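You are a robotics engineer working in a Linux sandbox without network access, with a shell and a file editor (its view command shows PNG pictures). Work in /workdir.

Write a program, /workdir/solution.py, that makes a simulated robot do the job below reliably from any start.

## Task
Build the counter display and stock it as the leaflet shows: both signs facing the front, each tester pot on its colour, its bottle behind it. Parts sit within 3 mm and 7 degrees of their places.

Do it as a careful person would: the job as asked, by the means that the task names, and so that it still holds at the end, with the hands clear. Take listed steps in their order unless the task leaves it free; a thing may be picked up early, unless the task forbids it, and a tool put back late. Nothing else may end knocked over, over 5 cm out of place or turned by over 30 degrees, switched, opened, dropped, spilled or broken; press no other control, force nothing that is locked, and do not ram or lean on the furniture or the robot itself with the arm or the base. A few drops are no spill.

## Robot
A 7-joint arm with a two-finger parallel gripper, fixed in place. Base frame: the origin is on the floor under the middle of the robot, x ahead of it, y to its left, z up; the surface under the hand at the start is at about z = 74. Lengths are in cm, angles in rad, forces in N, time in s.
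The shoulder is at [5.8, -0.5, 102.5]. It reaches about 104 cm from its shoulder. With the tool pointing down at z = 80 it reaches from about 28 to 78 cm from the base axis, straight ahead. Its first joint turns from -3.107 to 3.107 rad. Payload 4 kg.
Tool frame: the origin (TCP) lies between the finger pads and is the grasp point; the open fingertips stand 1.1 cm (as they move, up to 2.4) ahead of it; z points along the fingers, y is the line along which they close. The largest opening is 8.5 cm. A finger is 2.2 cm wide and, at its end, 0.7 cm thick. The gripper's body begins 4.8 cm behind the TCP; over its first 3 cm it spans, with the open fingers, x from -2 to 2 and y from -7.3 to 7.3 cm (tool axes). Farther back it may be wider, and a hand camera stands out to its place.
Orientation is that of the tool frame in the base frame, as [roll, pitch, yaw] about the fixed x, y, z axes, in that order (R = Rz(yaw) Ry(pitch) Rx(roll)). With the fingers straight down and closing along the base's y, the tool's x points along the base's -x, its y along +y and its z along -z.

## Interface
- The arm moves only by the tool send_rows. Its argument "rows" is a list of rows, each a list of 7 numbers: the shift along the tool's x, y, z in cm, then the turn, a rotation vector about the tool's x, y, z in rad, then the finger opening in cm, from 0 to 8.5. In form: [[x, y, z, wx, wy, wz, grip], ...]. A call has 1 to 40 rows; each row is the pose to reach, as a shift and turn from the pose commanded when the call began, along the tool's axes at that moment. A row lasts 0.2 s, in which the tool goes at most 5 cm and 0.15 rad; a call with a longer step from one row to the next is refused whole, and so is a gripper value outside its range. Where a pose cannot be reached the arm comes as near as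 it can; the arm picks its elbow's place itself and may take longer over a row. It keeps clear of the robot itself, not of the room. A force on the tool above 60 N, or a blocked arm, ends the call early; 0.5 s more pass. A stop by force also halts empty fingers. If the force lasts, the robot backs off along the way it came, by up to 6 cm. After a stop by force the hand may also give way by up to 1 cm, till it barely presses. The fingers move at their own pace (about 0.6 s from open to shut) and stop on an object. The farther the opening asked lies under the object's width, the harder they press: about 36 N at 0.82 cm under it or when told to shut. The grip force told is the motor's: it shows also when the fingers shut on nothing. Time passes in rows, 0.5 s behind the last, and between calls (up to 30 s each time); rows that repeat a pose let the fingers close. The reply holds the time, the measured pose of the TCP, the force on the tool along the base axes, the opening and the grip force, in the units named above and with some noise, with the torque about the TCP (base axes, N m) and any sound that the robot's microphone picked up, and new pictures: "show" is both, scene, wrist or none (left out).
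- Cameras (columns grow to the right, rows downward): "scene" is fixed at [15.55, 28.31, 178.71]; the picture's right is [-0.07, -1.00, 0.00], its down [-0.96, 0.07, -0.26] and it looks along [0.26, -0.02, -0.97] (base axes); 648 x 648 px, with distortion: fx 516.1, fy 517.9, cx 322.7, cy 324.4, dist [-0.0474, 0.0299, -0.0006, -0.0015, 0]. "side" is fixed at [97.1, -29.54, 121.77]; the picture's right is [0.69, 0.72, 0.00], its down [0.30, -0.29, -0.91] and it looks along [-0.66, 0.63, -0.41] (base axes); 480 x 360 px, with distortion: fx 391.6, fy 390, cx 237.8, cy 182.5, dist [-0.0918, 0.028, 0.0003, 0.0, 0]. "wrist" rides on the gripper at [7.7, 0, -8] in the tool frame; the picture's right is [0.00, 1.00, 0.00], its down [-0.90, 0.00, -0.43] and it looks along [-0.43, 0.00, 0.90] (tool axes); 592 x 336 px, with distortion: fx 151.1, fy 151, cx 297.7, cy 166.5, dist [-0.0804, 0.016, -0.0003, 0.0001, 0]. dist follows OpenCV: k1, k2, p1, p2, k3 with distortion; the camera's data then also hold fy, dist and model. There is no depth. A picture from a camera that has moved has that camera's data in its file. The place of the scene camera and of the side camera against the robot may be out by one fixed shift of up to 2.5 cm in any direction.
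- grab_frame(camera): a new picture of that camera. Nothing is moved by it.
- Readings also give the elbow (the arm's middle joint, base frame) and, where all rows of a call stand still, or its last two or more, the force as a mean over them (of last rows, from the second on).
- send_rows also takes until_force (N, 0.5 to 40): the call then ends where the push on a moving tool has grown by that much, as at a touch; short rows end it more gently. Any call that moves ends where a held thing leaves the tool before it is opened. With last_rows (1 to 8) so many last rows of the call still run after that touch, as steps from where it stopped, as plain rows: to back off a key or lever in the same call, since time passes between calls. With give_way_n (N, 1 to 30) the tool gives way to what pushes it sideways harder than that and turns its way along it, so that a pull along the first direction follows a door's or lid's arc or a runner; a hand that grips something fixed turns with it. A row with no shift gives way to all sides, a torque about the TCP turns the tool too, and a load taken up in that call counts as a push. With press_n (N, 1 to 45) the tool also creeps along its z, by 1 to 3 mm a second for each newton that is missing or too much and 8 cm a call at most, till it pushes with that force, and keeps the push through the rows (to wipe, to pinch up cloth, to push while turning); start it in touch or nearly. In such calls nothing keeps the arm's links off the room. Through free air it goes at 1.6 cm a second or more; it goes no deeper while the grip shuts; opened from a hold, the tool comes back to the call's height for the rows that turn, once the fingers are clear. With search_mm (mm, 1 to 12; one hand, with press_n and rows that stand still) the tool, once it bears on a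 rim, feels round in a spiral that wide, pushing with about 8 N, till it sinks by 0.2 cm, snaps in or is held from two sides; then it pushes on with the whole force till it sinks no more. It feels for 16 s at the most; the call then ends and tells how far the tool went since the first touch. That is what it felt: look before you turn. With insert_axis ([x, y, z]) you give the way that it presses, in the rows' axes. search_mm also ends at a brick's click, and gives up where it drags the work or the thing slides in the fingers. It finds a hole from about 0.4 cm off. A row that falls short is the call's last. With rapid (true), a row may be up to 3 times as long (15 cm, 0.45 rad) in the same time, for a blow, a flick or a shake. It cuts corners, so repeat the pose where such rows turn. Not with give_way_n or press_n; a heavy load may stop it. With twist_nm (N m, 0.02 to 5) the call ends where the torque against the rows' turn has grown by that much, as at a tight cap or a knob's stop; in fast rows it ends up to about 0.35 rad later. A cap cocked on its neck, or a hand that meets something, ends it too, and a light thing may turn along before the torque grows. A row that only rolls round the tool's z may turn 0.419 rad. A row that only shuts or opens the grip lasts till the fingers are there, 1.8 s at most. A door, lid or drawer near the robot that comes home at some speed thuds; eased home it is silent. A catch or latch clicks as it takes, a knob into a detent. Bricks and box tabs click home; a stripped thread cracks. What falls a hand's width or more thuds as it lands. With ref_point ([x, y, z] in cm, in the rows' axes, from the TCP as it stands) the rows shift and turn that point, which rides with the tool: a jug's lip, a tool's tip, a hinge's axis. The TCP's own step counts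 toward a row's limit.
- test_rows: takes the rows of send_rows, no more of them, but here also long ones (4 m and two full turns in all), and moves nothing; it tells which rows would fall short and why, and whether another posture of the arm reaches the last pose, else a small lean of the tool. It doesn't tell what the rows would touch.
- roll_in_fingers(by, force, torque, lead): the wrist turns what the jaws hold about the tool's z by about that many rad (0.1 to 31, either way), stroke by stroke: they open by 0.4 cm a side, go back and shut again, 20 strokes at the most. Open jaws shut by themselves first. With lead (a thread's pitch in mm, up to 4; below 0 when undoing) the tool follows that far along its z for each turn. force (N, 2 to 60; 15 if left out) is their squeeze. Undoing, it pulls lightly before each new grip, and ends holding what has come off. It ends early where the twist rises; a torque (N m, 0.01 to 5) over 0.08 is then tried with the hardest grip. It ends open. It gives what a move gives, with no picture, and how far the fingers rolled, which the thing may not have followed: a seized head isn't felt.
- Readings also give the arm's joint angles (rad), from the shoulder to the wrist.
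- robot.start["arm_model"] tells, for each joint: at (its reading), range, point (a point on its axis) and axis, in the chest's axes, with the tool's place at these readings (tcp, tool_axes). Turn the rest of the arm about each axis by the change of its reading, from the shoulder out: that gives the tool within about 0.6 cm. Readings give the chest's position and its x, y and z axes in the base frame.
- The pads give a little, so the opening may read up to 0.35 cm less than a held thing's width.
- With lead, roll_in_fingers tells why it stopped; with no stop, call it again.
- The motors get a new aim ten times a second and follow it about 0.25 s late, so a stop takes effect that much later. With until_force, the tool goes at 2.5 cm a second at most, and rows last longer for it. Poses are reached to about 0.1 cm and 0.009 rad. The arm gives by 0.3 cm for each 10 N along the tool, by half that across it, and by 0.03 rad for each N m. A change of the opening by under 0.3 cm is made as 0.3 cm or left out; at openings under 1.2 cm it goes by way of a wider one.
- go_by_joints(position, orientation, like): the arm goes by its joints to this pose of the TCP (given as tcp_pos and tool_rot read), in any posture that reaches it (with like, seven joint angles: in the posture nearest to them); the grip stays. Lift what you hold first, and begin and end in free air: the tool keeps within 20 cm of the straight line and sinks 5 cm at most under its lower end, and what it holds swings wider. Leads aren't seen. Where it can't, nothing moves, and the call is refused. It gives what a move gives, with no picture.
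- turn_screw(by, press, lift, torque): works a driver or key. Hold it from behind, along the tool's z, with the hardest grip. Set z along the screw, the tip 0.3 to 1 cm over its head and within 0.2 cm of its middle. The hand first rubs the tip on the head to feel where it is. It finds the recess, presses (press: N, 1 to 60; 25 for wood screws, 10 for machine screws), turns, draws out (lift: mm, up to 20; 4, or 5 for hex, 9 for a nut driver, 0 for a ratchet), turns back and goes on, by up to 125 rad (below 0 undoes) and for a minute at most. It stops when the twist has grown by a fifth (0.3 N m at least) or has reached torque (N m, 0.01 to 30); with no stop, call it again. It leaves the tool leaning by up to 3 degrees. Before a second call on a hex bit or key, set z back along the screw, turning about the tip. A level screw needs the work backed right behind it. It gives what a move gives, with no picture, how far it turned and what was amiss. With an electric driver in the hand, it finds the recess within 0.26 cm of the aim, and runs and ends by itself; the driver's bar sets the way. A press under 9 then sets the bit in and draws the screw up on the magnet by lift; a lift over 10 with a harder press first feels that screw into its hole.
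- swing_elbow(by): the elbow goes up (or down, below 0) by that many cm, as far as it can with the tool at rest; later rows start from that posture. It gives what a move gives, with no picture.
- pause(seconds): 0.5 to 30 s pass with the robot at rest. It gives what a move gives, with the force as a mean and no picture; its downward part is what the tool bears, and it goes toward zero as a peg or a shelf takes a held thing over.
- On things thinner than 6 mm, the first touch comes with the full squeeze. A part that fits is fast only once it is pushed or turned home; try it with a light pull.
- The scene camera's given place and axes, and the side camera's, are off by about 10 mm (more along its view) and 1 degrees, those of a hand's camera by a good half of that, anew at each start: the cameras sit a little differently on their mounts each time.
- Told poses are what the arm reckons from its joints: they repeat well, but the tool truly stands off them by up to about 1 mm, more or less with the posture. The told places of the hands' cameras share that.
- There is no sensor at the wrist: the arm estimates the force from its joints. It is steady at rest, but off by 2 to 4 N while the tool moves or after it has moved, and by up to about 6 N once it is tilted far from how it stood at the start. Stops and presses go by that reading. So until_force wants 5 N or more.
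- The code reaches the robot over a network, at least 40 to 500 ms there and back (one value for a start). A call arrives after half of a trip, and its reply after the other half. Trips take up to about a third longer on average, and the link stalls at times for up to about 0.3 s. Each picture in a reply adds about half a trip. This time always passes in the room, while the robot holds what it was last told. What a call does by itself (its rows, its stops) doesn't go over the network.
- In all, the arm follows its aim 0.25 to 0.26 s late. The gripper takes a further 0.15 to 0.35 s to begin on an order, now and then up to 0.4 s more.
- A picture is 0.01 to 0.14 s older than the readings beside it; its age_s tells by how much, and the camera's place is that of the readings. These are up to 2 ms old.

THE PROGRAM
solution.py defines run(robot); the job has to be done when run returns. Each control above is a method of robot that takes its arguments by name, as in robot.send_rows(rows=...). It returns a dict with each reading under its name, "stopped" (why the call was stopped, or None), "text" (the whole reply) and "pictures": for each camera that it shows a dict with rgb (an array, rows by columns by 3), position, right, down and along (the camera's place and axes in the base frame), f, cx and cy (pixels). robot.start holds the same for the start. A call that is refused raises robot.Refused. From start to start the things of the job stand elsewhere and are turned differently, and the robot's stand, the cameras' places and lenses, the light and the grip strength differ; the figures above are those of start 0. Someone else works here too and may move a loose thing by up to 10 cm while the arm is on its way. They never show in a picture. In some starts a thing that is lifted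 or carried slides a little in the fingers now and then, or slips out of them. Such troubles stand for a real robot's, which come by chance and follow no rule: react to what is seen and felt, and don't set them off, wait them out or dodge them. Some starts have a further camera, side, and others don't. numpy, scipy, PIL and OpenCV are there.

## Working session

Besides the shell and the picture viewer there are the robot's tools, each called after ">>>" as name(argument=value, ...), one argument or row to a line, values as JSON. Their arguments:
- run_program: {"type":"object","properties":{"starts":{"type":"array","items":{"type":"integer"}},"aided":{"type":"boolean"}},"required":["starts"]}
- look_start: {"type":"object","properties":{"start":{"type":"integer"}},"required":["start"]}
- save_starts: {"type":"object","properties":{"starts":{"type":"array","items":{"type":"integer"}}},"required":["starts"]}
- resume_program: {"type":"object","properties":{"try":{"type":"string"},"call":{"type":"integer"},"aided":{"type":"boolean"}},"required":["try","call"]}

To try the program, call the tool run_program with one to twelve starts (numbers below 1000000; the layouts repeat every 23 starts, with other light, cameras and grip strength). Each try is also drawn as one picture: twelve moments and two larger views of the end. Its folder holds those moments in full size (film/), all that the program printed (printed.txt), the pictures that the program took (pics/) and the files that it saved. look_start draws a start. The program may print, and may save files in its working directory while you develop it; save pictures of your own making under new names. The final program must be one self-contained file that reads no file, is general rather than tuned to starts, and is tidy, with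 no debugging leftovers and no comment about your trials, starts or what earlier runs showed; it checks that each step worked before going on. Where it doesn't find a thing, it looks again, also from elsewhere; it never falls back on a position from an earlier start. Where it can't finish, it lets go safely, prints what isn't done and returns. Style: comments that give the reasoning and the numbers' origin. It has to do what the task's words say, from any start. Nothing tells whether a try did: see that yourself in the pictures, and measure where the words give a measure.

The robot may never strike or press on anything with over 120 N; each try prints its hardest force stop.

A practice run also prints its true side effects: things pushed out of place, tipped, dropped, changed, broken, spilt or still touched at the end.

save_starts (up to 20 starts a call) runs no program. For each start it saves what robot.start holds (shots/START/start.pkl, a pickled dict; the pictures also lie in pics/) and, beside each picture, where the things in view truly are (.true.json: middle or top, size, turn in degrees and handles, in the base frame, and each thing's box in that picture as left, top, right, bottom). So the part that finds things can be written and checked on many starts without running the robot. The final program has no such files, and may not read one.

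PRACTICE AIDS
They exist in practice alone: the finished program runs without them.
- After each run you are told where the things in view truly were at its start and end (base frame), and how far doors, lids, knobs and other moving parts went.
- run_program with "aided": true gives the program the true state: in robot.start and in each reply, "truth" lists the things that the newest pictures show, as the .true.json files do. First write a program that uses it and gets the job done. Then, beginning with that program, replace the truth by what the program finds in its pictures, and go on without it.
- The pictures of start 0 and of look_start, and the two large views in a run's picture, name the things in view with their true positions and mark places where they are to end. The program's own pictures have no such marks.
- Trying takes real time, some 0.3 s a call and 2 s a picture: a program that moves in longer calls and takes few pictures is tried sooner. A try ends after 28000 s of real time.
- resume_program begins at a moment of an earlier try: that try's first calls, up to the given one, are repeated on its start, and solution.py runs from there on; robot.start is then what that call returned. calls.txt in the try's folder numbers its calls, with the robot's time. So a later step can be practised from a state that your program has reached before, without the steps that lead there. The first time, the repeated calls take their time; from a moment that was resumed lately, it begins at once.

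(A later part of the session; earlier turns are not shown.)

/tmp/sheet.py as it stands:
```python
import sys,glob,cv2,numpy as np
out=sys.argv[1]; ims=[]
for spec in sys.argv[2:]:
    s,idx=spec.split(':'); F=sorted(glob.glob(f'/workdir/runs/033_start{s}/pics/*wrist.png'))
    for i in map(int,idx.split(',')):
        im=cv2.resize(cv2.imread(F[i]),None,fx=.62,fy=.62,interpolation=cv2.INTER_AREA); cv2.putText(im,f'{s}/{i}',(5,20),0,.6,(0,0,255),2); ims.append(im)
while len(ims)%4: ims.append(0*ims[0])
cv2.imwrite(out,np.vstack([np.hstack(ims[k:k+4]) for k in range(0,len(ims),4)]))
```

View /tmp/b.png

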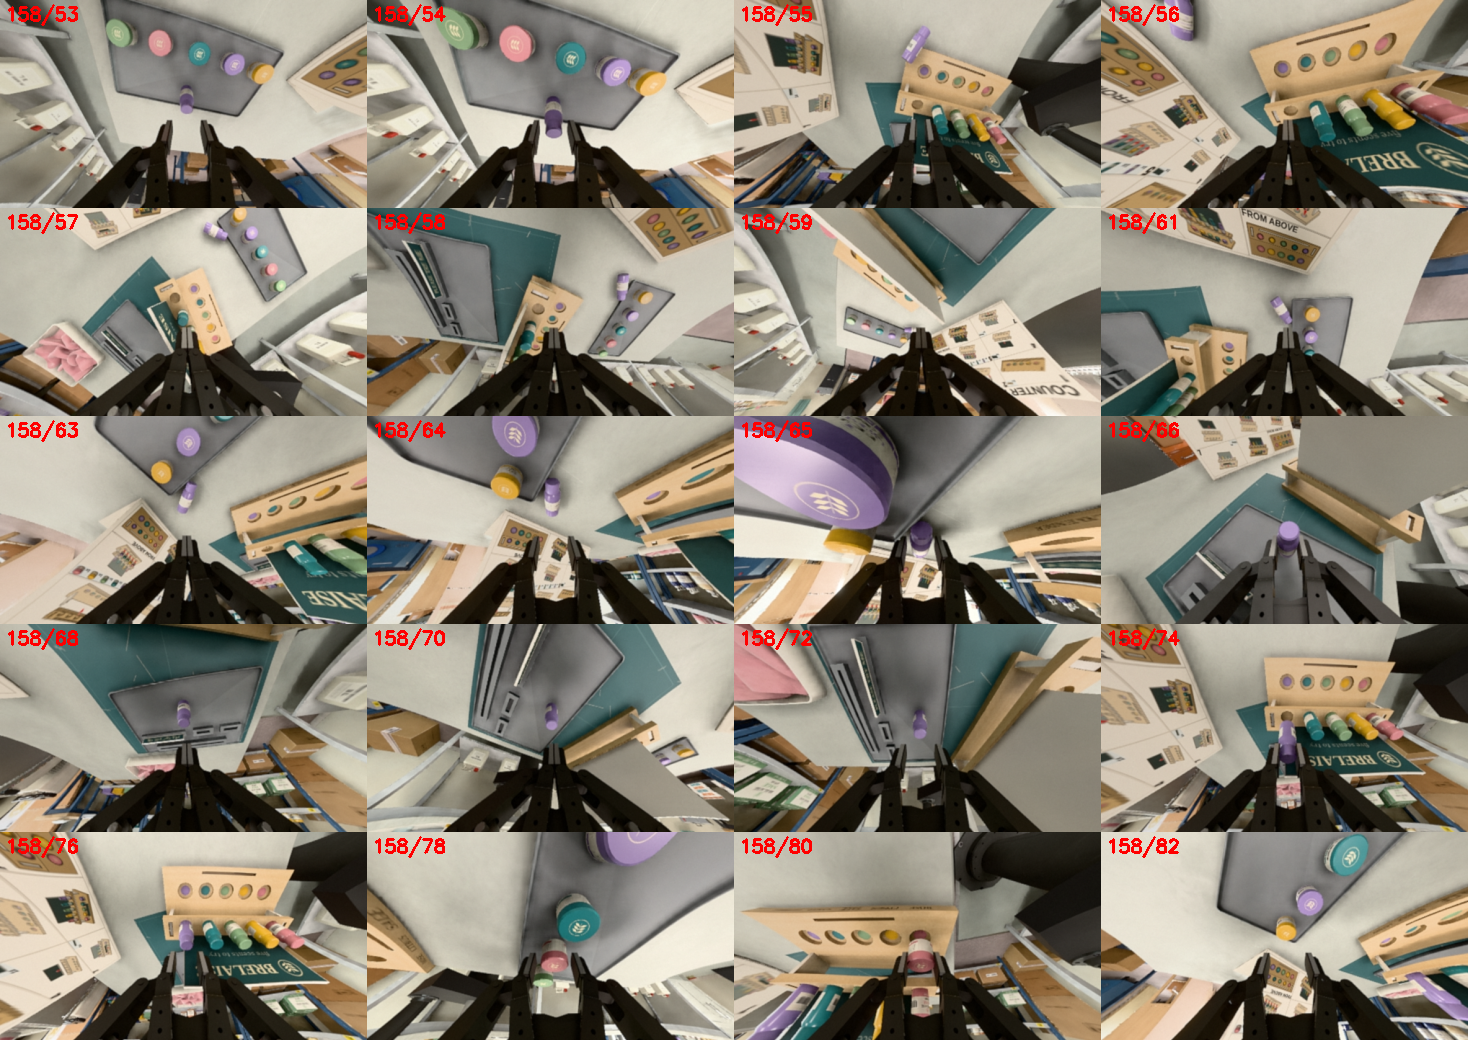

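View /tmp/c.png

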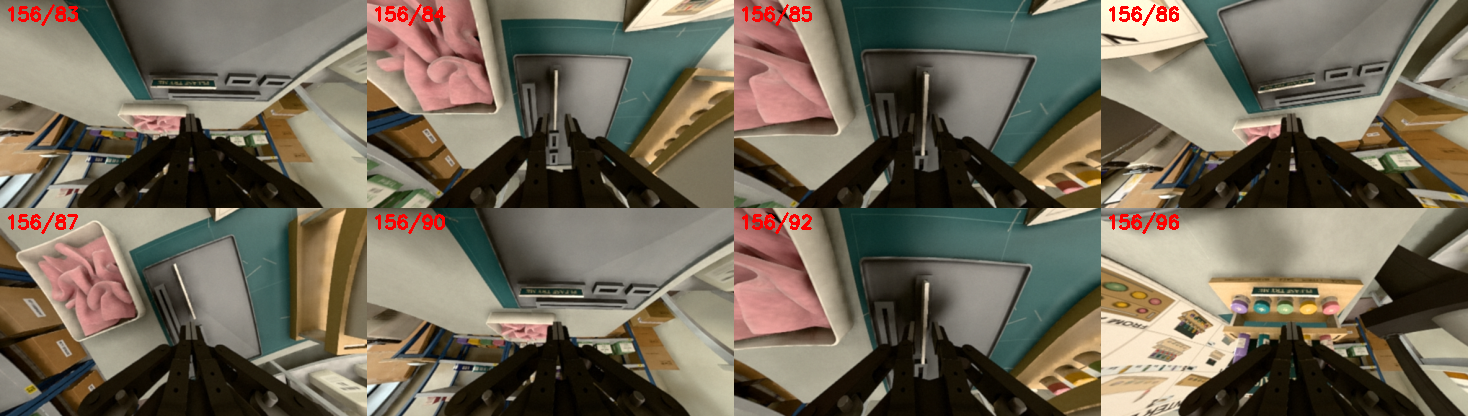

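```bash
cd /workdir/dev; python3 /tmp/sheet.py /tmp/c.png 157:6,21,22,23,24,27,28,29; cmp /workdir/solution.py /workdir/runs/033_start159/solution.py && echo same; grep -n "#" /workdir/solution.py | grep -iE "start [0-9]|trial|run [0-9]|earlier|tried|debug|todo" ; cd ../runs; for s in 156 157; do awk '{print $1,$2}' 033_start$s/calls.txt | wc -l; done; sed -n 48,66p 033_start157/calls.txt | tr '\n' ';'
```

```text
same
213
196
48 186.5 s send_rows;49 190.0 s send_rows;50 192.3 s send_rows;51 197.7 s send_rows;52 199.2 s send_rows;53 201.0 s send_rows;54 203.0 s send_rows;55 207.3 s send_rows;56 211.9 s send_rows;57 213.3 s send_rows;58 216.3 s send_rows;59 218.6 s send_rows;60 220.4 s send_rows;61 224.3 s send_rows;62 226.6 s send_rows;63 231.9 s send_rows;64 233.4 s send_rows;65 235.0 s send_rows;66 237.3 s send_rows;
```

View /tmp/c.png

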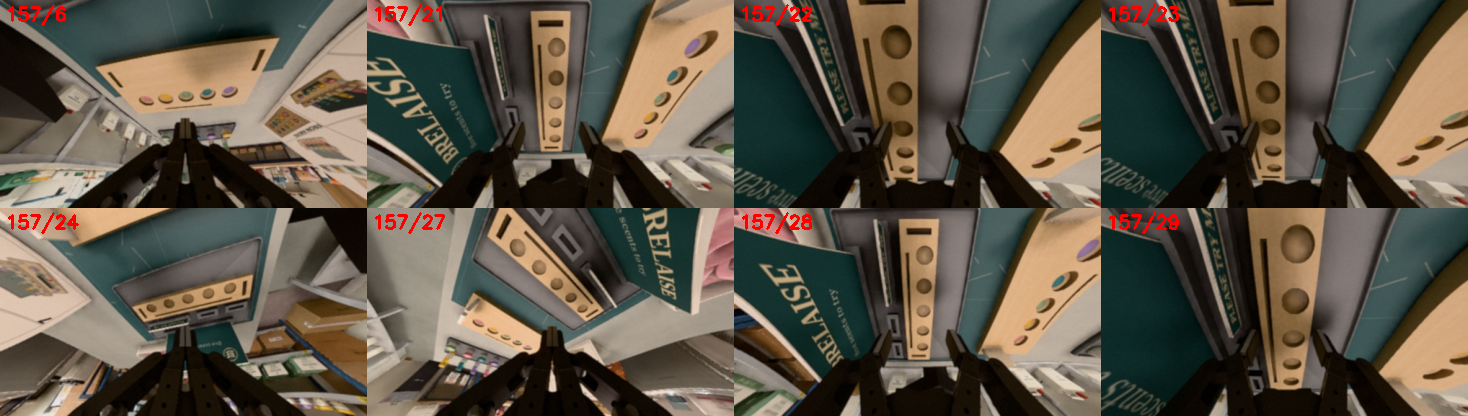

